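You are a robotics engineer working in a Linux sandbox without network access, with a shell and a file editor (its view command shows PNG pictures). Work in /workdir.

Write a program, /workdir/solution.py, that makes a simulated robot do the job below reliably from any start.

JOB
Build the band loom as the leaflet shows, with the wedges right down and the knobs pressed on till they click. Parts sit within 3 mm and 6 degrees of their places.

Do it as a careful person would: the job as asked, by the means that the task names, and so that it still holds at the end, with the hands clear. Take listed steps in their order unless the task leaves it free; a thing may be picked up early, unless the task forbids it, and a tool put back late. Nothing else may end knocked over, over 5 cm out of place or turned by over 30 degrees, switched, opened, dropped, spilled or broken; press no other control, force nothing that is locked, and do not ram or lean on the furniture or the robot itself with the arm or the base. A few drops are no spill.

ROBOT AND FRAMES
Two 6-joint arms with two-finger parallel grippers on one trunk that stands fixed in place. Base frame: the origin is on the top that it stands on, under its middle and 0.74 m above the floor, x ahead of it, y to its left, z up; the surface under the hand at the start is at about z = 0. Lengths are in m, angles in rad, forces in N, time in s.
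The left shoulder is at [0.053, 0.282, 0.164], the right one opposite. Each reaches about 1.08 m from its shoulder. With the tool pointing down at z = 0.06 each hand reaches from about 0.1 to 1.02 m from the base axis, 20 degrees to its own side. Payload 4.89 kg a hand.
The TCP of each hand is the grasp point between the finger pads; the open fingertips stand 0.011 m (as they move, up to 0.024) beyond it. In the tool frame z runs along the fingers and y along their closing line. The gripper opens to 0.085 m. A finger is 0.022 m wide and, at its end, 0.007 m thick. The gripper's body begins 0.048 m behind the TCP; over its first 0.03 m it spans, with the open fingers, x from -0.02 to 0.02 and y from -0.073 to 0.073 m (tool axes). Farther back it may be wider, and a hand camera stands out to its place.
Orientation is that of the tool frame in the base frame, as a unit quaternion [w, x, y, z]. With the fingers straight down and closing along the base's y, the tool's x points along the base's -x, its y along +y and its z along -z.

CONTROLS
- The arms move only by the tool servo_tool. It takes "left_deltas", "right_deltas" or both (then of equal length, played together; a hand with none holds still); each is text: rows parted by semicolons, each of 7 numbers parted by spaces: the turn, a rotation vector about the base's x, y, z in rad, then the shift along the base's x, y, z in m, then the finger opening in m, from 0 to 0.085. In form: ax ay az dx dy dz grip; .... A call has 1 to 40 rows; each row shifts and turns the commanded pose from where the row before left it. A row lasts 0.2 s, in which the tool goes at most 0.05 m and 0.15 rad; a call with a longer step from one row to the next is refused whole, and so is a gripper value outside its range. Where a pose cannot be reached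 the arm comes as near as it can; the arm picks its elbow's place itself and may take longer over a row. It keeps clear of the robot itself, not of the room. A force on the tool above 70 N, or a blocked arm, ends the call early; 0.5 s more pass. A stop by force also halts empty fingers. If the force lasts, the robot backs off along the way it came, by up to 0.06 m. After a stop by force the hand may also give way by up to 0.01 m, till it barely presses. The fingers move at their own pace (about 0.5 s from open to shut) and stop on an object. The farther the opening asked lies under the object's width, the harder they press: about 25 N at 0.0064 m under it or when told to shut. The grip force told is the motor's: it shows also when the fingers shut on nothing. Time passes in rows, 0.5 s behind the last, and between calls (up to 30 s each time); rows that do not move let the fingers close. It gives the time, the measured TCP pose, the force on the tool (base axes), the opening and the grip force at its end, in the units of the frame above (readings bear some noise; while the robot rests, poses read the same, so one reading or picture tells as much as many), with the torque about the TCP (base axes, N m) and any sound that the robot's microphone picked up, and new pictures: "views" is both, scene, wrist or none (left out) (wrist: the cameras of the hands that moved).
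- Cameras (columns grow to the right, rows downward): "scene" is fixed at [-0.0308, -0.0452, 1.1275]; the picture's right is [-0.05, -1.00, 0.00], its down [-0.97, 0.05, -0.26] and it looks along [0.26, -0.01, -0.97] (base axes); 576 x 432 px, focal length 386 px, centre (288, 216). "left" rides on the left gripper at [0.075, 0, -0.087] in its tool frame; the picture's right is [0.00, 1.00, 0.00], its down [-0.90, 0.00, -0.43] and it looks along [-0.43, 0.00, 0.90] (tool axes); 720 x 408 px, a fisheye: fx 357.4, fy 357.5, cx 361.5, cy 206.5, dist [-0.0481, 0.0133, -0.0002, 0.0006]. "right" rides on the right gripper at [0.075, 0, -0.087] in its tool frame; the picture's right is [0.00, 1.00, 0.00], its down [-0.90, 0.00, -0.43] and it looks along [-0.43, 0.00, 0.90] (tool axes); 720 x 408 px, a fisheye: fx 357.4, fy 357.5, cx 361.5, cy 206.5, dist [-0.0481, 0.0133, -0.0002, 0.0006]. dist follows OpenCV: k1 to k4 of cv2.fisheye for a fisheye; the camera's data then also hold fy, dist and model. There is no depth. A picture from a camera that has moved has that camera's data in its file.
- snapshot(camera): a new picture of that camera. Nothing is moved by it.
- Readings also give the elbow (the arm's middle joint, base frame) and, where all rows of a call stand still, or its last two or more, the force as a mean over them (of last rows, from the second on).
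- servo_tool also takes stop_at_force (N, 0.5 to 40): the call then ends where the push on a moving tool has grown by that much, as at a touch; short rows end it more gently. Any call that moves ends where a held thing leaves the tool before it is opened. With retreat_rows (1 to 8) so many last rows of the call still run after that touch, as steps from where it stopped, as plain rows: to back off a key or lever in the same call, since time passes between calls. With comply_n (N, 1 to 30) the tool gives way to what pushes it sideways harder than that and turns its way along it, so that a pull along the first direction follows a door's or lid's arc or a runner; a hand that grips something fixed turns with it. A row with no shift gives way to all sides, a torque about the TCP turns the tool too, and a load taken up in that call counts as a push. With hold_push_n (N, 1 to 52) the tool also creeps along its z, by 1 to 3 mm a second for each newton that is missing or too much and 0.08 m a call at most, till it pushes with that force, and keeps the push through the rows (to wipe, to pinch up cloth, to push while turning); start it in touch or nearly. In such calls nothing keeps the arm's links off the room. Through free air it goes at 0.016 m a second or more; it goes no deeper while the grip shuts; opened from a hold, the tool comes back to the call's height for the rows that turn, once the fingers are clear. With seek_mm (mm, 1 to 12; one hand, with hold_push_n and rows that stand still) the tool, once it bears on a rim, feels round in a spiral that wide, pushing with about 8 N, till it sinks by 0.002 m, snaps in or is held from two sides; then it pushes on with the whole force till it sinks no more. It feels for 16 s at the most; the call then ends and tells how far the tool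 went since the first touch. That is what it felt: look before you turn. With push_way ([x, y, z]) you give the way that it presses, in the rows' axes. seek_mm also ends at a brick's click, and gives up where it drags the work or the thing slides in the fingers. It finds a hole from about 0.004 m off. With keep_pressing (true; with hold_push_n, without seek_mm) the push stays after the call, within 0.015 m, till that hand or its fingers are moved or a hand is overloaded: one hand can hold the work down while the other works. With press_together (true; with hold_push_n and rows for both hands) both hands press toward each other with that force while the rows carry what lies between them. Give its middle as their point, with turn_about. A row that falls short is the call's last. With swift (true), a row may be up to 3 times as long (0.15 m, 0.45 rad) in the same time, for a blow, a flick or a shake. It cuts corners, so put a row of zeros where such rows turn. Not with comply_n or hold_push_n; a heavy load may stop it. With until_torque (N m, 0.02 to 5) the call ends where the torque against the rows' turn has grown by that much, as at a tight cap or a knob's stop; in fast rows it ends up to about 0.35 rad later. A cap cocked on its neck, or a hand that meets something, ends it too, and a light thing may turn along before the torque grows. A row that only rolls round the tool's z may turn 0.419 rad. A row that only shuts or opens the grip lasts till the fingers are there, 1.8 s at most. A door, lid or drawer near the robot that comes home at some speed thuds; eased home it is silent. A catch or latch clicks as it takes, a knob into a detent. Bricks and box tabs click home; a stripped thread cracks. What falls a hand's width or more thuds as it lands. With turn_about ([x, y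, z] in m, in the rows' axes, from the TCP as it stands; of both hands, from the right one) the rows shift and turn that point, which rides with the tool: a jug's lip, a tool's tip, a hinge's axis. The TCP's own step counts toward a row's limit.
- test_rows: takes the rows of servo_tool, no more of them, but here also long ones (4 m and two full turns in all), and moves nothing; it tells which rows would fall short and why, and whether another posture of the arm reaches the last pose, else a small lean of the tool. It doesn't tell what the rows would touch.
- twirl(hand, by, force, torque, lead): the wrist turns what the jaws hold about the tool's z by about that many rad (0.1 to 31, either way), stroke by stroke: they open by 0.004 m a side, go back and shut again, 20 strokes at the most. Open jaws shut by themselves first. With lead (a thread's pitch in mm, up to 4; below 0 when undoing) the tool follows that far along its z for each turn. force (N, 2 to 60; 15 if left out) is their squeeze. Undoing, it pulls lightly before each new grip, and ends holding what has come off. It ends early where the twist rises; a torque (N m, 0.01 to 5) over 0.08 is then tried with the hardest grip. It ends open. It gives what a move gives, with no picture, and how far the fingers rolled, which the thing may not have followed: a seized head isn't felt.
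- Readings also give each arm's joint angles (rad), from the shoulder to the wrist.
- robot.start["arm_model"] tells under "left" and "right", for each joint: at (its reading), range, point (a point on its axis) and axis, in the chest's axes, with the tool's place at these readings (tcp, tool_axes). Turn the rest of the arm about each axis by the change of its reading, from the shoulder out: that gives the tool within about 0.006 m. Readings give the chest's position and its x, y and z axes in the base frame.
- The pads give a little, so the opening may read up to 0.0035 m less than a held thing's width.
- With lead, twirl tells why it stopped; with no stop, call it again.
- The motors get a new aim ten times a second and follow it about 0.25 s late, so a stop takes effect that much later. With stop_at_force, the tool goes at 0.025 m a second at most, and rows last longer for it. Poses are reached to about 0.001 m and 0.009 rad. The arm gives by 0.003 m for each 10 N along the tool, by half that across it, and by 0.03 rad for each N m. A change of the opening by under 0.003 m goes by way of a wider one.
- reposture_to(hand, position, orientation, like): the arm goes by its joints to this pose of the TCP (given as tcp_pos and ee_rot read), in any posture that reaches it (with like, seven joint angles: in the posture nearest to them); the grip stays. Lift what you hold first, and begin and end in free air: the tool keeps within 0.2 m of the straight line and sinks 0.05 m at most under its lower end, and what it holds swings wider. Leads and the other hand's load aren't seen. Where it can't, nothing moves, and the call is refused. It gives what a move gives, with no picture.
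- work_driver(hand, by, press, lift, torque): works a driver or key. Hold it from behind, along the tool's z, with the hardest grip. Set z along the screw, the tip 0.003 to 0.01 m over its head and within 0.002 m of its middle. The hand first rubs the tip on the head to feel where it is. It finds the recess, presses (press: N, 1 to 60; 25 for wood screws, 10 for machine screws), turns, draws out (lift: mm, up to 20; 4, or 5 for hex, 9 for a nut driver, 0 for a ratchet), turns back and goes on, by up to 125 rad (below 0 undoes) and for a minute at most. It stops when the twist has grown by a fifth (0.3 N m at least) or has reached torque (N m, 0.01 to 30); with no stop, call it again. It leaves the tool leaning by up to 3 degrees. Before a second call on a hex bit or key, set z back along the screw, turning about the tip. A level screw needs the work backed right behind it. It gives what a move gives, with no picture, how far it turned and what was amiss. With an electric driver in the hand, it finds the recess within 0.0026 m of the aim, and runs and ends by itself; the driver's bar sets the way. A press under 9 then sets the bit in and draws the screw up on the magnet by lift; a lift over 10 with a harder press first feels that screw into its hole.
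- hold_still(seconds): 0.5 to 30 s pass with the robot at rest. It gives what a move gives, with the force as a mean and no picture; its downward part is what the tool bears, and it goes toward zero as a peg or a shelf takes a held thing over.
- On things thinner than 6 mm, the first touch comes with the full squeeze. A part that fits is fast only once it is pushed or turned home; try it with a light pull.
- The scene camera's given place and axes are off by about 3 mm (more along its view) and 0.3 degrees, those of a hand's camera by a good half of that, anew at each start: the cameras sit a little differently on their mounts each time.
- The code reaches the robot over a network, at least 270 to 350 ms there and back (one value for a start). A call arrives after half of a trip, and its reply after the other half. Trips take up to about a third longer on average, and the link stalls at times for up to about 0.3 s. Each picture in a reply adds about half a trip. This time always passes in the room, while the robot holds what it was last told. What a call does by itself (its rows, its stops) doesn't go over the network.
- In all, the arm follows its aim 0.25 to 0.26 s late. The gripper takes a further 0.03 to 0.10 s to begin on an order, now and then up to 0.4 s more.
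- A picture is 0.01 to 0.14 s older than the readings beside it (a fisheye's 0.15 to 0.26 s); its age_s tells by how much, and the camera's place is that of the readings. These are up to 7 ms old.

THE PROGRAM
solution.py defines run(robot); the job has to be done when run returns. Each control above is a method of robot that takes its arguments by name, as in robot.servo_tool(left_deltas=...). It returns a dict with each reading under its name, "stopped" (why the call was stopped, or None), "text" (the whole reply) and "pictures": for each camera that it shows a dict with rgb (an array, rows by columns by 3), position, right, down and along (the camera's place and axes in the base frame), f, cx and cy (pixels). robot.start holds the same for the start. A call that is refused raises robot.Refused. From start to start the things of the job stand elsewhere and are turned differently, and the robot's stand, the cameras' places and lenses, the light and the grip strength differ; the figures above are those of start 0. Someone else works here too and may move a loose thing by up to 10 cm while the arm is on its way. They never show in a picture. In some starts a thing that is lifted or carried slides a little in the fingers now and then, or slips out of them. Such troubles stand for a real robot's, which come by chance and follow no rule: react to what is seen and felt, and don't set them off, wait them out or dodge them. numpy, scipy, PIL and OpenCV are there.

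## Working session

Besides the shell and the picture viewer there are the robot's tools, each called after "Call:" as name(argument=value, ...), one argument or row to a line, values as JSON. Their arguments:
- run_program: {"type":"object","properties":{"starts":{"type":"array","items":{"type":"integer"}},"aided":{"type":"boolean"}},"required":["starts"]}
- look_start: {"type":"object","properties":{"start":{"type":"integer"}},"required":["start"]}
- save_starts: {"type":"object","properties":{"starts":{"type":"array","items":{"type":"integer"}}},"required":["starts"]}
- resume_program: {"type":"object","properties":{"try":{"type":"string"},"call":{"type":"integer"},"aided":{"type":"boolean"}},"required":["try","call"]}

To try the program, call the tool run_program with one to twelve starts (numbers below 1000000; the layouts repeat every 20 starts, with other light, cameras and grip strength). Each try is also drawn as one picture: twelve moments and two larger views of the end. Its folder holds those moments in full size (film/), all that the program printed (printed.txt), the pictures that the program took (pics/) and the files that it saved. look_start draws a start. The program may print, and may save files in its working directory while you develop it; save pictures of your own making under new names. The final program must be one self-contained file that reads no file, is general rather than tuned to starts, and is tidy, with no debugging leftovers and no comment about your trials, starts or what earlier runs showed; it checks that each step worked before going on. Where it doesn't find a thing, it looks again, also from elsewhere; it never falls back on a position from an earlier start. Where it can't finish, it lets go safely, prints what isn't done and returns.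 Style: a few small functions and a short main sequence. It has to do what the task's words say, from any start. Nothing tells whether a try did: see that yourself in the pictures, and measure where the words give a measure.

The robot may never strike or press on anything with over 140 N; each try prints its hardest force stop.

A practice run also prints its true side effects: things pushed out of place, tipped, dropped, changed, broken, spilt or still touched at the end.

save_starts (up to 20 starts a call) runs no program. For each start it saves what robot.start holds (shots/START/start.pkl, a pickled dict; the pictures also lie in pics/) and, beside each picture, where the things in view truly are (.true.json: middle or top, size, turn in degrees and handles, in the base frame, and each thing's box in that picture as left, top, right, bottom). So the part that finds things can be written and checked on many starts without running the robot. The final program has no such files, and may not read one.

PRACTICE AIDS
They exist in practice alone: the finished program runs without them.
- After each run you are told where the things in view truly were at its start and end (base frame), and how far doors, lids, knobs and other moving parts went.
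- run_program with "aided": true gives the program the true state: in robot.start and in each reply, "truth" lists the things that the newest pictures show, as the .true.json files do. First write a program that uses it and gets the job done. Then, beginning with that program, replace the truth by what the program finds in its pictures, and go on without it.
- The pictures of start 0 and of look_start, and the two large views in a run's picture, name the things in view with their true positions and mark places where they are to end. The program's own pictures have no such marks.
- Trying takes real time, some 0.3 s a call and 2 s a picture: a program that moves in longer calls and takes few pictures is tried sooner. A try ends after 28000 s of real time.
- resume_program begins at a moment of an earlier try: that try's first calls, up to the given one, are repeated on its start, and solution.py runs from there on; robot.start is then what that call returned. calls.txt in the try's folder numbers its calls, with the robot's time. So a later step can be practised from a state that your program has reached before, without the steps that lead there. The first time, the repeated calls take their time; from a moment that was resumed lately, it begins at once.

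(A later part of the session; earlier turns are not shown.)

```bash
cd /workdir && cat src/a_*.py src/b_*.py src/c_*.py
```

```text
"""Builds the band loom of the leaflet: sides, wedges, beams, knobs, heddle, shuttle.

The hand cameras find every part by fitting a model of it to their pictures. Each part is then
picked, carried low, looked at again in the hand, set in with a force stop and checked.
Lengths are in m (models in mm), angles in rad unless said otherwise; poses are 4 x 4 matrices.
"""
import itertools
from collections import namedtuple
from functools import lru_cache

import cv2
import numpy as np
from scipy.ndimage import maximum_filter1d
from scipy.spatial.transform import Rotation

MM = 0.001
DEG = np.pi / 180
RANDOM = np.random.default_rng(0)
inv = np.linalg.inv
norm = np.linalg.norm


class Trouble(Exception):
    """A step didn't work."""


# ---------------------------------------------------------------- geometry

def poses(numbers):
    """Poses from rows of x, y, z, yaw, pitch, roll."""
    numbers = np.asarray(numbers, float)
    rows = numbers.reshape(-1, 6)
    T = np.tile(np.eye(4), (len(rows), 1, 1))
    T[:, :3, :3] = Rotation.from_euler('ZYX', rows[:, 3:]).as_matrix()
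    T[:, :3, 3] = rows[:, :3]
    return T.reshape(numbers.shape[:-1] + (4, 4))


def pose(x=0, y=0, z=0, yaw=0, pitch=0, roll=0):
    return poses([x, y, z, yaw, pitch, roll])


UP, DOWN = np.array([0, 0, 1.0]), pose(pitch=np.pi)
HALF_TURNS = np.array([pose(), pose(yaw=np.pi)])


def apply(T, points):
    return points @ np.swapaxes(T[..., :3, :3], -1, -2) + T[..., None, :3, 3]


def moved(T, twist):
    """T turned about its own origin by twist[:3] and shifted by twist[3:], in base axes."""
    result = T.copy()
    result[:3, :3] = Rotation.from_rotvec(twist[:3]).as_matrix() @ T[:3, :3]
    result[:3, 3] += twist[3:]
    return result


def twist_between(A, B):
    return np.r_[Rotation.from_matrix(B[:3, :3] @ A[:3, :3].T).as_rotvec(), B[:3, 3] - A[:3, 3]]


def raised(T, height):
    return pose(z=height) @ T


def heading(T):
    return np.arctan2(T[1, 0], T[0, 0])


def wrapped(angle):
    return (angle + np.pi) % (2 * np.pi) - np.pi


def unit(vectors):
    return vectors / np.maximum(norm(vectors, axis=-1, keepdims=True), 1e-12)


def lattice(low, high, step):
    axes = [np.linspace(a, b, int(np.ceil((b - a) / step - 1e-6)) + 1) for a, b in zip(low, high)]
    return np.stack(np.meshgrid(*axes, indexing='ij'), -1).reshape(-1, len(axes))


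def inside(points, boxes, margin=0.0):
    """For each point, whether it lies in one of the boxes (low and high corners)."""
    points = points[..., None, :]
    return ((points > boxes[:, 0] - margin) & (points < boxes[:, 1] + margin)).all(-1).any(-1)


def crossed(points, eye, slabs):
    """For each point, whether one of the solids (lows and highs along each axis) hides it from the eye."""
    rays = (eye - points)[:, None] + 1e-12
    a, b = (slabs[:, 0] - points[:, None]) / rays, (slabs[:, 1] - points[:, None]) / rays
    enter, leave = np.minimum(a, b).max(-1), np.maximum(a, b).min(-1)
    return ((enter < leave) & (leave > 0) & (enter < 1)).any(-1)


def climb(score, starts, spread, rounds=8, tries=24):
    """Improves each start by random steps that shrink; gives the results, best first."""
    best = np.array(starts, float)
    for shrink in 0.68 ** np.arange(rounds):
        steps = RANDOM.normal(size=(len(best), tries, best.shape[1])) * spread * shrink
        steps[:, 0] = 0
        trial = best[:, None] + steps
        scores = score(trial.reshape(-1, best.shape[1])).reshape(len(best), tries)
        best = trial[np.arange(len(best)), scores.argmax(1)]
    return best[np.argsort(-scores.max(1))]


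# ---------------------------------------------------------------- models of the parts

WOOD, BROWN, RED, BLUE, TEAL, PALE, WHITE, TABLE = range(8)
OCTAGON = np.array([[1, 0, 0], [0, 1, 0], [0, 0, 1], [0, 0.707, 0.707], [0, 0.707, -0.707]]).T


def block(x0, x1, y0, y1, z0, z1, colour=WOOD, mirror='xy'):
    """A box (mm) together with its mirror images."""
    xs = {(x0, x1), (-x1, -x0)} if 'x' in mirror else {(x0, x1)}
    ys = {(y0, y1), (-y1, -y0)} if 'y' in mirror else {(y0, y1)}
    return [(np.array([x, y, (z0, z1)]).T * MM, colour, False) for x in sorted(xs) for y in sorted(ys)]


def rod(x0, x1, radius, colour=WOOD, z=0):
    """A cylinder (mm) along x."""
    return [(np.array([[x0, -radius, z - radius], [x1, radius, z + radius]]) * MM, colour, True)]


def slabs_of(box, is_round=False):
    """A box's, or the cylinder's in it, extent along the axes of OCTAGON."""
    half = (box[1] - box[0]) / 2
    reach = np.r_[half[0], [0.94 * half[1]] * 4] if is_round else half @ np.abs(OCTAGON)
    return box.mean(0) @ OCTAGON + np.outer([-1, 1], reach)


def box_edges(box, solid):
    """Rows of point, direction, outward normal and radius along those edges that are true corners."""
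    for along, a, b in itertools.product(range(3), (0, 1), (0, 1)):
        u, v, tangent = np.eye(3)[[(along + 1) % 3, (along + 2) % 3, along]]
        length = (box[1] - box[0]) @ tangent
        count = int(np.ceil(length / (4 * MM))) if length > 2 * MM else 0
        start = box[0] * tangent + box[a] * u + box[b] * v
        points = start + np.outer((np.arange(count) + 0.5) / max(count, 1) * length, tangent)
        around = np.array([u + v, u - v, -u + v, -u - v])
        filled = inside(points[:, None] + 0.1 * MM * around, solid)
        for point, quadrants in zip(points, filled):
            if quadrants.sum() % 2:
                yield [*point, *tangent, *unit(-(quadrants @ around)), 0]


def rod_edges(box):
    """The same for a cylinder: its rims, and its outlines as points on the axis with a radius."""
    radius, z = box[1, 1], box[:, 2].mean()
    for x in np.arange(box[0, 0] + 2 * MM, box[1, 0], 4 * MM):
        yield from ([x, 0, z, 1, 0, 0, 0, 0, 0, side * radius] for side in (-1, 1))
    for end, turn in itertools.product((0, 1), np.arange(0, 2 * np.pi, 2 * MM / radius)):
        c, s = np.cos(turn), np.sin(turn)
        yield [box[end, 0], radius * c, z + radius * s, 0, -s, c, 2 * end - 1, c, s, 0]


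class Shape:
    """A part's model: edges to fit, boxes that hide things, and points in and around it."""

    def __init__(self, *pieces, taper=None, footed=False):
        pieces = sum(pieces, [])
        self.boxes = np.array([box for box, _, _ in pieces])
        self.slabs = np.array([slabs_of(box, is_round) for box, _, is_round in pieces])
        edges = [rod_edges(box) if is_round else box_edges(box, self.boxes) for box, _, is_round in pieces]
        self.edges = np.unique(np.round([row for rows in edges for row in rows], 6), axis=0)
        if footed:
            self.edges = self.edges[self.edges[:, 2] > 0]  # shadow blurs the edges on the table
        if taper:
            self.edges[:, 0] *= np.interp(self.edges[:, 2] / MM, *taper)
        self.low, self.high = self.boxes[:, 0].min(0), self.boxes[:, 1].max(0)
        self.middle = (self.low + self.high) / 2
        self.outline = lattice(self.low, self.high, 16 * MM)
        self.outline = self.outline[np.isclose(self.outline[:, 2, None], [self.low[2], self.high[2]]).any(1)]
        self.colour, self.core = pieces[0][1], {}
        for box, colour, is_round in pieces:
            half = (box[1] - box[0]) / 2
            inset = np.minimum(half, 2 * MM + is_round * half * [0, 0.2, 0.2])
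            points = lattice(box[0] + inset, box[1] - inset, 4 * MM)
            self.core[colour] = np.vstack([self.core.get(colour, np.empty((0, 3))), points])
        self.core = {colour: RANDOM.permutation(points)[:90] for colour, points in self.core.items()
                     if colour is not None}
        around = RANDOM.uniform(self.low - 12 * MM, self.high + 12 * MM, (4000, 3))
        self.halo = around[inside(around, self.boxes, 12 * MM) & ~inside(around, self.boxes, 5 * MM)][:160]


BASE = Shape(block(-65, 65, -70, 70, 19, 32, BROWN), block(-52, 52, -62, 62, 0, 19, BROWN),
             block(65, 78, 19, 49, 19, 32, BROWN), block(89, 98, 19, 49, 19, 32, BROWN),
             block(78, 89, 19, 27, 19, 32, BROWN), block(78, 89, 41, 49, 19, 32, BROWN),
             block(98, 101, 22, 46, 21, 30, BROWN), block(-55, 55, -66, -48, 32, 32.4, RED, 'x'), footed=True)
SIDE = Shape(block(-112, 112, -16, 16, 0, 8), block(-112, 112, -7, 7, 8, 17),
             block(-18, 18, -7, 7, 17, 33.5), block(50, 112, -7, 7, 17, 33.5),
             block(-112, 112, -7, 7, 33.5, 40), block(4.5, 58.5, -7, 7, 40, 66),
             block(58.5, 65.5, -7, 7, 40, 48), block(65.5, 85.25, -7, 7, 40, 66),
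             block(85.25, 98.75, -7, 7, 40, 46), block(98.75, 112, -7, 7, 40, 66), footed=True)
WEDGE = Shape(block(-6, 6, -4, 4, 0, 22, RED), block(-9, 9, -4, 4, 22, 78, RED),
              taper=([21.9, 22, 78], [1, 0.97, 1.22]))
BEAM = Shape(rod(-51.5, 51.5, 11.2, PALE), rod(-64, -51.5, 11), rod(51.5, 64, 11), rod(-85.5, -64, 6),
             rod(64, 85.5, 6), rod(85.5, 101, 5, None))
KNOB = Shape(rod(-8, 8, 19, BLUE), rod(-8, 8, 6, BLUE))
HEDDLE = Shape(block(51.5, 63.5, -7, 7, 0, 84), block(-51.5, 51.5, -6, 6, 70, 84),
               block(-51.5, 51.5, -6, 6, 4, 16), block(63.5, 86, -4, 4, 7, 32),
               block(-51.5, 51.5, -1, 1, 16, 70, None))
SHUTTLE = Shape(rod(-59.5, 59.5, 5.9, TEAL, 5.9), rod(-59.5, 59.5, 5.9, TEAL, 21.3),
                block(-59.5, 59.5, -5.8, 5.8, 6, 21, TEAL), block(59.5, 85, -2.6, 2.6, 2.5, 25, BROWN))
RACK = Shape(block(-95, 95, -52.5, -22.5, 0, 28, WOOD, 'x'), block(65.5, 79.5, -22.5, 52.5, 0, 28, WOOD, 'x'),
             footed=True)
CRADLE = Shape(block(65.5, 79.5, -70, 70, 0, 25), block(-65.5, 65.5, 21, 33, 0, 7), footed=True)
NAMES = {BASE: 'base', SIDE: 'side', WEDGE: 'wedge', BEAM: 'beam', KNOB: 'knob', HEDDLE: 'heddle',
         SHUTTLE: 'shuttle', RACK: 'wedge rack', CRADLE: 'beam cradle'}

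# Ways to lie, as z, pitch and roll: those in which a part may be put on the table, and further ones.
UPRIGHT = (0, 0, 0)
STANDS = {BASE: [UPRIGHT], SIDE: [UPRIGHT], WEDGE: [(4 * MM, 0, np.pi / 2)], BEAM: [(11 * MM, 0, 0)],
          KNOB: [(8 * MM, np.pi / 2, 0), (19 * MM, 0, 0)], HEDDLE: [UPRIGHT], SHUTTLE: [UPRIGHT],
          RACK: [UPRIGHT], CRADLE: [UPRIGHT]}
RESTS = {SIDE: [(16 * MM, 0, 98 * DEG)], WEDGE: [(6 * MM, 0, 0)], BEAM: [(20.5 * MM, 0, 0)],
         HEDDLE: [(8 * MM, 0, 0), (7 * MM, 0, np.pi / 2)], SHUTTLE: [(9.5 * MM, 0, 0), (6 * MM, 0, np.pi / 2)]}


def finger_tip(opening):
    """How far the fingertips stand beyond the TCP."""
    return np.interp(opening, [0.02, 0.04, 0.06, 0.085], [0.0242, 0.0225, 0.0189, 0.0111])


def hand_boxes(opening):
    """The gripper in the tool frame: fingers, links and body."""
    half, tip = opening / 2 / MM, finger_tip(opening) / MM
    pieces = (block(-11, 11, half, half + 7, tip - 38, tip) + block(-11, 11, half, half + 13, tip - 40, tip - 7)
              + block(-15, 15, half, half + 32, tip - 60, tip - 42) + block(-20, 20, -70, 70, -88, tip - 62))
    return np.array([box for box, _, _ in pieces])


@lru_cache
def hand_hull(opening):
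    """Points on the whole hand with its camera."""
    rear = block(60, 99, -25, 25, -118, -86, mirror='') + block(-55, 40, -20, 20, -124, -86, mirror='')
    boxes = [box for box, _, _ in rear + block(-38, 38, -38, 38, -170, -100)]
    return np.vstack([lattice(*box, 13 * MM if box[1, 2] > -0.02 else 25 * MM) for box in hand_boxes(opening)]
                     + [lattice(*box, 40 * MM) for box in boxes])


# ---------------------------------------------------------------- pictures

# Hue, its spread (degrees) and the least strength of WOOD, BROWN, RED, BLUE, TEAL and PALE.
HUES = [(-60, 17, 0.09), (-38, 12, 0.08), (-8, 17, 0.3), (142, 20, 0.13), (182, 18, 0.3), (-80, 17, 0.05)]


def sample(image, pixels):
    """The image at any array of (column, row) places; zero outside it."""
    flat = pixels.reshape(-1, 2).astype(np.float32)
    padded = np.pad(flat, ((0, -len(flat) % 1000 + 1000), (0, 0))).reshape(-1, 1000, 2)
    values = cv2.remap(image, padded, None, cv2.INTER_LINEAR)
    return values.reshape(padded.size // 2, -1)[:len(flat)].reshape(pixels.shape[:-1] + image.shape[2:])


def ramp(value, middle, half_width=None):
    return np.clip(0.5 + (value - middle) / (2 * half_width if half_width else middle), 0, 1)


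def camera_pose(picture):
    T = np.eye(4)
    T[:3] = np.column_stack([picture[key] for key in ('right', 'down', 'along', 'position')])
    return T


class View:
    """A hand camera's picture, with where the camera and the fingers were."""

    def __init__(self, picture, tool, opening, correction):
        self.picture, self.tool, self.opening = picture, tool, opening
        self.fingers = np.array([slabs_of(box + np.array([[-1], [1]]) * MM) for box in hand_boxes(opening)])
        self.camera = camera_pose(picture) @ correction
        self.image = cv2.GaussianBlur(np.log(picture['rgb'].astype(np.float32) + 25), (0, 0), 0.6)

    def project(self, points):
        lens = self.picture
        camera = self.camera.astype(points.dtype)
        x, y, z = np.moveaxis((points - camera[:3, 3]) @ camera[:3, :3], -1, 0)
        radius = np.hypot(x, y) + 1e-9
        angle = np.arctan2(radius, z)
        scale = angle * np.polyval(np.r_[lens['dist'][::-1], 1].astype(points.dtype), angle ** 2) / radius
        return np.stack([lens['cx'] + lens['f'] * x * scale, lens['cy'] + lens['fy'] * y * scale], -1)

    def frames(self, pixels, border=3):
        """Whether the pixels lie in the picture and in the lens's circle."""
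        size = np.array(self.image.shape[1::-1])
        within = ((pixels > border) & (pixels < size - 1 - border)).all(-1)
        return within & (norm(pixels - size / 2, axis=-1) < size[0] / 2 - border)

    def sees(self, points, things):
        """Whether the points are in view and hidden neither by the fingers nor by the things."""
        clear = self.frames(self.project(points))
        near = [(T, shape.slabs) for shape, T in things if norm(T[:2, 3] - points[0, :2]) < 0.3]
        for T, slabs in [(self.tool, self.fingers)] + near:
            local = apply(inv(T), np.vstack([points[clear], self.camera[:3, 3]])) @ OCTAGON
            clear[clear] = ~crossed(local[:-1], local[-1], slabs)
        return clear

    def colours(self):
        """How much each pixel looks like each colour, with the table's grey as the white balance."""
        light = np.log(cv2.GaussianBlur(self.picture['rgb'].astype(np.float32), (0, 0), 0.8) + 10)
        tone = light - light[..., 1:2] * np.float32([1, 0, 1])
        grey = np.float32([0, 0, 0])
        for tolerance in (0.12, 0.05):
            upper = tone[:240, 100:-100].reshape(-1, 3)
            grey = np.median(upper[norm((upper - grey)[:, ::2], axis=1) < tolerance], 0)
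        red, bright, blue = np.moveaxis(tone - grey, -1, 0)
        hue, strength = np.arctan2(blue, red) / DEG, np.hypot(red, blue)
        layers = [np.exp(-(((hue - middle + 180) % 360 - 180) / spread) ** 4) * ramp(strength, least)
                  for middle, spread, least in HUES]
        neutral = 1 - ramp(strength, 0.08)
        white = ramp(bright, 0.15, 0.08)
        layers[PALE] = np.maximum(layers[PALE] * ramp(bright, 0, 0.2), neutral * white)
        return np.dstack(layers + [neutral * white, neutral * (1 - white) * ramp(bright, -1, 0.1)])

    def open_pixels(self):
        """1 where the picture shows something other than the fingers."""
        grid = np.dstack(np.meshgrid(*map(np.arange, self.image.shape[1::-1])))
        mask = self.frames(grid).astype(np.float32)
        for box in hand_boxes(self.opening):
            outline = self.project(apply(self.tool, lattice(box[0] - 2 * MM, box[1] + 2 * MM, 10 * MM)))
            cv2.fillConvexPoly(mask, cv2.convexHull(outline.astype(np.int32)), 0)
        return mask
```

```bash
cd /workdir && cat src/d_*.py src/e_*.py src/f_*.py
```

```text
# ---------------------------------------------------------------- fitting a model's edges to pictures

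STEP = 0.5  # pixels between the samples across an edge
Fit = namedtuple('Fit', 'pose quality count')


def visible_edges(shape, T, view, others):
    """Points on the shape's edges that the view can see, and the edges' directions."""
    points = apply(T, shape.edges[:, :3])
    tangents, outward = shape.edges[:, 3:6] @ T[:3, :3].T, shape.edges[:, 6:9] @ T[:3, :3].T
    rays = unit(points - view.camera[:3, 3])
    points += shape.edges[:, 9:] * unit(np.cross(tangents, rays))
    seen = view.sees(points + 0.3 * MM * outward, [(shape, T)] + others)
    seen &= np.abs((rays * tangents).sum(1)) < 0.95
    return points[seen], tangents[seen]


def edge_profiles(shape, T, view, others, reach):
    """For each visible edge point: the pixels that it moves across its edge for a twist of the
    shape, and the picture's contrast along that line, up to reach pixels to either side."""
    points, tangents = visible_edges(shape, T, view, others)
    pixels = view.project(points)
    slopes = (view.project(points[:, None] + 1e-5 * np.eye(3)) - pixels[:, None]) / 1e-5
    along = unit(np.einsum('nk,nkp->np', tangents, slopes))
    across = along[:, ::-1] * [1, -1]
    gain = np.einsum('nkp,np->nk', slopes, across)
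    offsets = np.arange(-reach - STEP, reach + 1.5 * STEP, STEP)
    line = pixels[:, None] + offsets[:, None] * across[:, None]
    values = sum(sample(view.image, line + k * along[:, None]) for k in (-1.5, 0, 1.5)) / 3
    contrast = norm(values[:, 2:] - values[:, :-2], axis=-1) * view.frames(line[:, 1:-1], 1)
    return np.hstack([np.cross(points - T[:3, 3], gain), gain]), contrast


def all_profiles(shape, T, views, others, reach):
    found = [edge_profiles(shape, T, view, others, reach) for view in views]
    return np.vstack([rows for rows, _ in found]), np.vstack([contrast for _, contrast in found])


def nearest_edges(contrast, width):
    """The offset (pixels) and weight of the best edge near the middle of each profile."""
    before, here, after = contrast[:, :-2], contrast[:, 1:-1], contrast[:, 2:]
    offsets = (np.arange(here.shape[1]) - (here.shape[1] - 1) / 2) * STEP
    offsets = offsets + STEP * np.clip((after - before) / np.maximum(4 * here - 2 * before - 2 * after, 1e-6), -1, 1)
    weights = ((here >= before) & (here > after)) * here ** 2 / (here ** 2 + 0.05 ** 2)
    best = np.arange(len(here)), (weights * np.exp(-0.5 * (offsets / width) ** 2)).argmax(1)
    return offsets[best], weights[best]


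def solve(rows, offsets, weights, prior, width):
    """Robust least squares: the step that moves the edge points by their offsets and stays near the prior."""
    step = np.zeros(rows.shape[1])
    for _ in range(4):
        weighted = rows.T * weights / (1 + ((offsets - rows @ step) / width) ** 2) ** 2
        step = np.linalg.solve(weighted @ rows + np.eye(len(step)), weighted @ offsets + prior)
    return step


def rough_fit(shape, T, views, others, freedom):
    """Searches the whole range of the freedom for the place where most edges match."""
    reach = 24
    rows, contrast = all_profiles(shape, T, views, others, reach)
    if len(rows) < 10:
        return np.zeros(freedom.shape[1])
    pick = RANDOM.permutation(len(rows))[:400]
    rows, contrast = rows[pick] @ freedom, contrast[pick]
    strength = contrast / (contrast + 0.08)
    strength = cv2.GaussianBlur(strength, (0, 1), 2.5) - cv2.GaussianBlur(strength, (0, 1), 12)

    def score(steps):
        index = np.clip(np.rint((steps @ rows.T + reach) / STEP).astype(int), 0, strength.shape[1] - 1)
        return strength[np.arange(len(rows)), index].mean(1) - 0.002 * (steps ** 2).sum(1)

    starts = RANDOM.normal(size=(600, freedom.shape[1])) * np.linspace(0, 1.3, 600)[:, None]
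    return climb(score, starts[np.argsort(-score(starts))[:10]], 0.4, rounds=7, tries=16)[0]


def fit(shape, T, views, others, freedom):
    """The pose near T that matches the views. The columns of freedom are the twists by which it may be off."""
    step = rough_fit(shape, T, views, others, freedom)
    for width in (2.5, 1.5, 1.0):
        rows, contrast = all_profiles(shape, moved(T, freedom @ step), views, others, 5)
        offsets, weights = nearest_edges(contrast, width)
        change = solve(rows @ freedom, offsets, weights / 4, -step, width)
        step = step + change
    matched = weights * np.exp(-0.5 * ((offsets - rows @ freedom @ change) / 0.7) ** 2)
    return Fit(moved(T, freedom @ step), matched.sum() / (len(matched) + 10), len(matched))


def freedom_of(turns, shifts, axes=np.eye(4), lever=np.zeros(3)):
    """Twists of the given sizes (degrees, mm) about and along the axes, for a shape at the lever from the pivot."""
    twists = np.kron(np.eye(2), axes[:3, :3])
    twists[3:, :3] = np.cross(axes[:3, :3].T, lever).T
    return twists * np.r_[np.multiply(turns, DEG), np.multiply(shifts, MM)]


# ---------------------------------------------------------------- finding things anywhere on the table

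LOW, HIGH = np.array([0.0, -0.92, -0.005]), np.array([0.64, 0.68, 0.095])  # the space that is searched
GOOD_FIT, FAIR_FIT = 0.42, 0.3
LOOSE = (0.5, 0.5, 3), (5, 5, 0.5)  # degrees and mm by which a thing may be off where it was seen or put
LOOSENESS = {WEDGE: ((2, 2, 8), (3, 3, 1))}


class Volume:
    """For each point over the table, how well all the views agree on each colour there."""

    def __init__(self, views, voxel=5 * MM):
        self.views, self.voxel, self.size = views, voxel, np.rint((HIGH - LOW) / voxel).astype(int) + 1
        self.points = (np.indices(self.size).reshape(3, -1).T * voxel + LOW).astype(np.float32)
        total, count = np.zeros((len(self.points), 8), np.float32), np.zeros(len(self.points), np.float32)
        self.bare = np.zeros(len(self.points), np.float32)
        for view in views:
            pixels = view.project(self.points)
            seen = np.flatnonzero(sample(view.open_pixels(), pixels) > 0.99)
            layers = np.log(view.colours() + 0.1).astype(np.float32)
            values = np.hstack([sample(half.copy(), pixels[seen]) for half in np.dsplit(layers, 2)])
            total[seen] += values
            count[seen] += 1
            self.bare[seen] = np.maximum(self.bare[seen], np.exp(values[:, TABLE]) - 0.1)
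        inner = ((self.points > LOW + voxel / 2) & (self.points < HIGH - voxel / 2)).all(1)
        agreed = np.exp(total.T / np.maximum(count, 1)) - 0.1
        self.values = np.ascontiguousarray(agreed * np.minimum(count / 2, 1) * inner)

    def floor(self):
        """Maps of the table's plane: where all views show paper, and where any shows the bare table."""
        return [values.reshape(self.size)[..., 1].astype(np.float32) for values in (self.values[WHITE], self.bare)]

    def nearest(self, T):
        return sorted(self.views, key=lambda view: norm(view.camera[:2, 3] - T[:2, 3]))[:4]

    def mean_at(self, colour, T, points):
        scaled = ((T[:, :3] - np.c_[np.zeros((3, 3)), LOW - self.voxel / 2]) / self.voxel).astype(np.float32)
        index = (scaled.reshape(-1, 4) @ np.c_[points, np.ones(len(points))].T.astype(np.float32)).astype(np.int32)
        x, y, z = (np.clip(index[axis::3], 0, self.size[axis] - 1) for axis in range(3))
        return self.values[colour].take((x * self.size[1] + y) * self.size[2] + z).mean(1)

    def erase(self, shape, T):
        """Takes out what a known thing accounts for."""
        corners = apply(T, lattice(shape.low - 5 * MM, shape.high + 5 * MM, 1))
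        near = np.flatnonzero(inside(self.points, np.array([[corners.min(0), corners.max(0)]], np.float32)))
        self.values[:, near[inside(apply(inv(T), self.points[near]), shape.boxes, 4 * MM)]] = 0

    def match(self, shape, T, every=1):
        """For each pose, how well the colours fill the shape and keep out of the space around it."""
        core = [self.mean_at(colour, T, points[::every]) for colour, points in shape.core.items()]
        return (core[0] + np.mean(core, 0)) / 2 - 0.8 * self.mean_at(shape.colour, T, shape.halo[::every])

    def proposals(self, shape, rest, count, tries=12000):
        """Likely poses of the shape: lying as the rest (z, pitch, roll) says or, with none, in any way."""
        numbers = np.c_[np.zeros((tries, 3)), Rotation.random(tries, RANDOM).as_euler('ZYX')]
        free = np.array([1, 1, 0, 1, 0, 0] if rest else [1] * 6)
        if rest:
            numbers[:, free == 0] = rest
        anchors = apply(poses(numbers), RANDOM.choice(shape.core[shape.colour], tries)[:, None])[:, 0]
        weights = self.values[shape.colour].astype(float) ** 4 + 1e-12
        if rest:
            weights *= np.abs(self.points[:, 2] - min(np.percentile(anchors[:, 2], 80), 0.08)) < self.voxel
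        cells = self.points[RANDOM.choice(len(weights), tries, p=weights / weights.sum())]
        numbers[:, :3] += (cells - anchors) * free[:3]
        starts = distinct(numbers[np.argsort(-self.match(shape, poses(numbers), 3))], shape, 20 * MM, 30)
        spread = np.array([8 * MM, 8 * MM, 6 * MM, 0.15, 0.2, 0.3]) * free
        best = climb(lambda rows: self.match(shape, poses(rows)), starts, spread, 8, 16 if rest else 40)
        return poses(distinct(best, shape, 10 * MM, count))


def distinct(numbers, shape, apart, count):
    """The first rows of poses that put the shape in different places."""
    marks = apply(poses(numbers[:2000]), np.array([shape.low, shape.high]))
    kept, left = [], np.ones(len(marks), bool)
    while left.any() and len(kept) < count:
        kept.append(left.argmax())
        left &= norm(marks - marks[kept[-1]], axis=-1).max(1) > apart
    return numbers[kept]


def best_fit(shape, candidates, volume, others, freedom):
    """Fits each candidate to the nearest views; gives the one that matches best in edges and colour."""
    fits = [fit(shape, T, volume.nearest(T), others, freedom) for T in candidates]
    match = volume.match(shape, np.array([found.pose for found in fits]))
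    best = np.argmax(match + [2 * found.quality for found in fits])
    return fits[best]._replace(quality=fits[best].quality * ramp(match[best], 0.15, 0.1))


def likeliest(shape, rests, count, volume):
    """The poses, lying as one of the rests, that match the colours best."""
    candidates = np.concatenate([volume.proposals(shape, rest, count) for rest in rests])
    match = volume.match(shape, candidates)
    order = np.argsort(-match)[:count]
    candidates = candidates[order[match[order] >= match.max() - 0.2]]
    if shape is BEAM:  # only its edges tell which end has the stub
        return np.concatenate(candidates[:, None] @ HALF_TURNS)
    return candidates


def search(shape, volume, others, hints=()):
    """The best fit of the shape: at one of the hints, else at rest anywhere, else lying in any way."""
    flat, found = freedom_of([0, 0, 3], [4, 4, 0.5]), Fit(None, -1, 0)
    if len(hints):
        found = best_fit(shape, hints, volume, others, flat)
    for rests, count, freedom in (STANDS[shape] + RESTS.get(shape, []), 5, flat), ([None], 8, freedom_of([5] * 3, [3] * 3)):
        if found.quality < GOOD_FIT and (rests[0] or shape not in (BASE, RACK, CRADLE)):
            other = best_fit(shape, likeliest(shape, rests, count, volume), volume, others, freedom)
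            found = max(found, other, key=lambda one: one.quality)
    return found


def calibrate(T, views):
    """Corrects where each hand's camera sits, from views (by hand) of the base at about T.
    Gives the base's pose and the corrections."""
    base_freedom, camera_freedom = freedom_of([0, 0, 3], [5, 5, 0.1]), freedom_of([0.2] * 3, [2] * 3)
    system = []
    for index, seen in enumerate(views.values()):
        for view in seen:
            alone = fit(BASE, T, [view], [], freedom_of([0.5, 0.5, 1], [4, 4, 3]))
            if alone.quality < 0.3:
                continue
            rows, contrast = edge_profiles(BASE, alone.pose, view, [], 3)
            offsets, weights = nearest_edges(contrast, 1.0)
            turn, arm = view.camera[:3, :3], T[:3, 3] - view.camera[:3, 3]
            carried = np.block([[turn, np.zeros((3, 3))], [np.cross(turn.T, arm).T, turn]])
            columns = np.zeros((len(rows), 18))
            columns[:, :6] = rows @ base_freedom
            columns[:, 6 + 6 * index:12 + 6 * index] = -rows @ carried @ camera_freedom
            system.append(np.c_[columns, offsets + rows @ twist_between(T, alone.pose), weights / 4])
    if len(system) < 4:
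        raise Trouble('the base was not seen well enough to set the cameras')
    system = np.vstack(system)
    step = np.zeros(18)
    for width in (20, 3, 1):
        step += solve(system[:, :18], system[:, 18] - system[:, :18] @ step, system[:, 19], -step, width)
    corrections = [moved(np.eye(4), camera_freedom @ step[6 + 6 * index:12 + 6 * index]) for index in range(2)]
    return moved(T, base_freedom @ step[:6]), dict(zip(views, corrections))



# ---------------------------------------------------------------- where a hand can go

HANDS = {'left': 1, 'right': -1}
CELL, CORNER, CELLS = 2 * MM, np.array([-0.2, -1.1]), (550, 1000)  # the grid of height maps
MARGINS, HEADROOM = np.array([[0, 4, 8, 16], [-5, 4, 8, 16]]) * MM
HAND_BALLS = np.array([[0, 0, -160], [60, 0, -100], [0, 40, -60], [0, -40, -60], [0, 20, 0], [0, -20, 0]]) * MM
BALL = np.array([[0, 0, -50], [40, 0, -30], [-40, 0, -30], [0, 40, -30], [0, -40, -30]]) * MM


def parked(hand):
    return pose(0.42, 0.42 * HANDS[hand], 0.35) @ DOWN


def links_of(hand, tools):
    """For tool poses: points along the arm (3 foot, 5 upper arm, 5 forearm, 2 wrist, 6 hand), the yaw that
    the tool has within the wrist's range, and the joints' slack (below 0 out of reach, from 1 on at ease)."""
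    wrist = tools[:, :3, 3] - 0.242 * tools[:, :3, 2]
    foot = np.array([0.06, 0.42 * HANDS[hand], 0.164]) + 0 * wrist
    x, y, _ = (wrist - foot).T
    turn = np.arctan2(y, x) + HANDS[hand] * np.arcsin(0.134 / np.maximum(np.hypot(x, y), 0.134))
    ahead = np.c_[np.cos(turn), np.sin(turn), 0 * turn]
    inward = HANDS[hand] * np.cross(ahead, UP)
    axis = unit(np.cross(tools[:, :3, 2], np.cross(UP, ahead)))
    hinge = wrist - 0.1 * axis - 0.134 * inward
    span = norm(hinge - foot, axis=1)
    rise = np.arctan2((hinge - foot) @ UP, ((hinge - foot) * ahead).sum(1))
    rise += np.arccos(np.clip((0.425 ** 2 + span ** 2 - 0.392 ** 2) / (2 * 0.425 * span), -1, 1))
    elbow = foot + 0.425 * (np.cos(rise)[:, None] * ahead + np.sin(rise)[:, None] * UP)
    roll = np.arccos(np.clip(-(tools[:, :3, 0] * axis).sum(1), -1, 1))
    slack = np.min([np.hypot(x, y) - 0.16, span - 0.18, 0.79 - span, (2.95 - roll) / 5], 0) / 0.08
    points = [*np.linspace(foot - 0.14 * UP, foot, 3), *np.linspace(foot, elbow, 5) + 0.138 * inward,
              *np.linspace(elbow, hinge, 5), wrist - 0.1 * axis, wrist, *apply(tools, HAND_BALLS).swapaxes(0, 1)]
    return np.stack(points, 1), turn + wrapped(np.arctan2(-tools[:, 1, 0], -tools[:, 0, 0]) - turn), slack


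def gap(points, others):
    """The least distance between two sets of points, for each row of them."""
    squares = (points ** 2).sum(-1)[..., None] - 2 * points @ others.swapaxes(-1, -2)
    return np.sqrt(np.abs(squares + (others ** 2).sum(-1)[..., None, :]).min((-1, -2)))


def ease(hand, tools, terrain):
    """The slack of the joints and of the arm's distance to itself, the parked arm, the pole and the terrain."""
    points, _, slack = links_of(hand, tools)
    other, = set(HANDS) - {hand}
    distances = [gap(points[:, 14:], points[:, :7]) - 0.125,
                 gap(points[:, 6:], links_of(other, parked(other)[None])[0]) - 0.14,
                 norm(points[..., :2], axis=-1).min(1) - 0.08,
                 -terrain.lifts(points[:, 11:15, None] + BALL)[..., -1].max(1)]
    return np.minimum(slack, np.min(distances, 0) / 0.05)


def cells_of(points):
    return np.clip(((points[..., :2] - CORNER) / CELL).astype(np.int32), 0, np.int32(CELLS) - 1)


def heights_of(solids):
    heights = np.zeros(CELLS, np.float32)
    corners = [apply(T, lattice(*box, 1)) for shape, T in solids for box in shape.boxes]
    for points in sorted(corners, key=lambda points: points[:, 2].max()):
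        cv2.fillConvexPoly(heights, cv2.convexHull(cells_of(points)[:, ::-1].copy()), points[:, 2].max())
    return heights


def grown(heights, margin):
    size = 2 * round(margin / CELL) + 1
    return cv2.dilate(heights, cv2.getStructuringElement(cv2.MORPH_ELLIPSE, (size, size)))


class Terrain:
    """Height maps of the ground and the solids on it, grown by each of the margins."""

    def __init__(self, ground, solids):
        heights = np.maximum(ground, heights_of(solids))
        layers = np.dstack([grown(heights, margin) for margin in MARGINS]).reshape(-1, len(MARGINS))
        self.layers = np.maximum(layers + (layers > 0) * HEADROOM, 0).astype(np.float32)

    def lifts(self, points):
        """For each set of points, how far it must rise to clear the terrain by each margin."""
        cells = cells_of(points)
        return (self.layers.take(cells[..., 0] * CELLS[1] + cells[..., 1], 0) - points[..., 2:]).max(-2)


def strain(hand, tools, opening, terrain):
    """What it costs to have the hand at each pose: lean, reach and nearness to things; inf where it can't."""
    costs = np.full(len(tools), np.inf)
    lean, tilt = np.arccos(np.clip(-tools[:, 2, 2], -1, 1)), np.abs(tools[:, 2, 1])
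    some = np.flatnonzero((lean < 62 * DEG) & (tilt < 0.6))
    slack = ease(hand, tools[some], terrain)
    some, slack = some[slack > 0], slack[slack > 0]
    near = terrain.lifts(apply(tools[some], hand_hull(opening))) > 0
    across = np.maximum(-HANDS[hand] * tools[some, 1, 3], 0)
    total = 2 * lean[some] + 5 * tilt[some] + 2 * np.maximum(1 - slack, 0) + 3 * across + near @ [0, 3, 1, 0.5]
    costs[some] = np.where(near[:, 0], np.inf, total)
    return costs


def route(hand, start, goal, hull, terrain, keep_low):
    """Tool poses from the start to the goal: up, along a bent line just over the terrain, and down.
    With keep_low it goes round things rather than over them."""
    ends = np.array([start, goal])
    first, last = np.c_[ends[:, :3, 3], links_of(hand, ends)[1],
                        Rotation.from_matrix((ends @ DOWN)[:, :3, :3]).as_euler('ZYX')[:, 1:]]

    def paths(bends, count, window=3):
        share = np.linspace(0, 1, count)[:, None]
        numbers = first + share * (last - first) + np.zeros((len(bends), 1, 1))
        numbers[..., :4] += np.sin(np.pi * share * [1, 2]) @ bends.reshape(-1, 2, 4)
        tools = poses(numbers) @ DOWN
        points = apply(tools, hull)
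        lift = np.maximum(terrain.lifts(points)[..., -2 if keep_low else -1], 8 * MM - points[..., 2].min(-1))
        height = tools[..., 2, 3] + maximum_filter1d(np.maximum(lift, 0), window)
        tools[..., 2, 3] = np.minimum(np.maximum.accumulate(height, 1),
                                      np.maximum.accumulate(height[:, ::-1], 1)[:, ::-1])
        slack = np.minimum(ease(hand, tools.reshape(-1, 4, 4), terrain).reshape(height.shape),
                           (norm(points[..., :2], axis=-1).min(-1) - 0.035) / 0.02)
        return tools, slack, norm(np.diff(numbers, axis=1) * [1, 1, 1, 0.1, 0, 0], axis=-1).sum(1)

    def score(bends):
        tools, slack, length = paths(bends, 24)
        return 20 * np.minimum(slack - 0.15, 0).mean(1) - length - (30 if keep_low else 1) * tools[..., 2, 3].mean(1)

    bend = np.zeros((1, 8))
    if keep_low or paths(bend, 40)[1].min() < 0:
        spread = np.array([0.05, 0.05, 0.01, 0.3, 0.02, 0.02, 0, 0.2])
        starts = RANDOM.normal(size=(120, 8)) * spread * np.linspace(0, 2, 120)[:, None]
        bend = climb(score, starts[np.argsort(-score(starts))[:3]], spread / 2, rounds=6, tries=16)[:1]
    stride = 3 if keep_low else 5
    tools, slack, _ = paths(bend, stride * int(paths(bend, 24)[2][0] / (stride * 0.007) + 1) + 1, 2 * stride + 1)
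    if slack.min() < -0.3:
        raise Trouble(f'no way was found for the {hand} arm')
    return [*tools[0, ::stride], goal]
```

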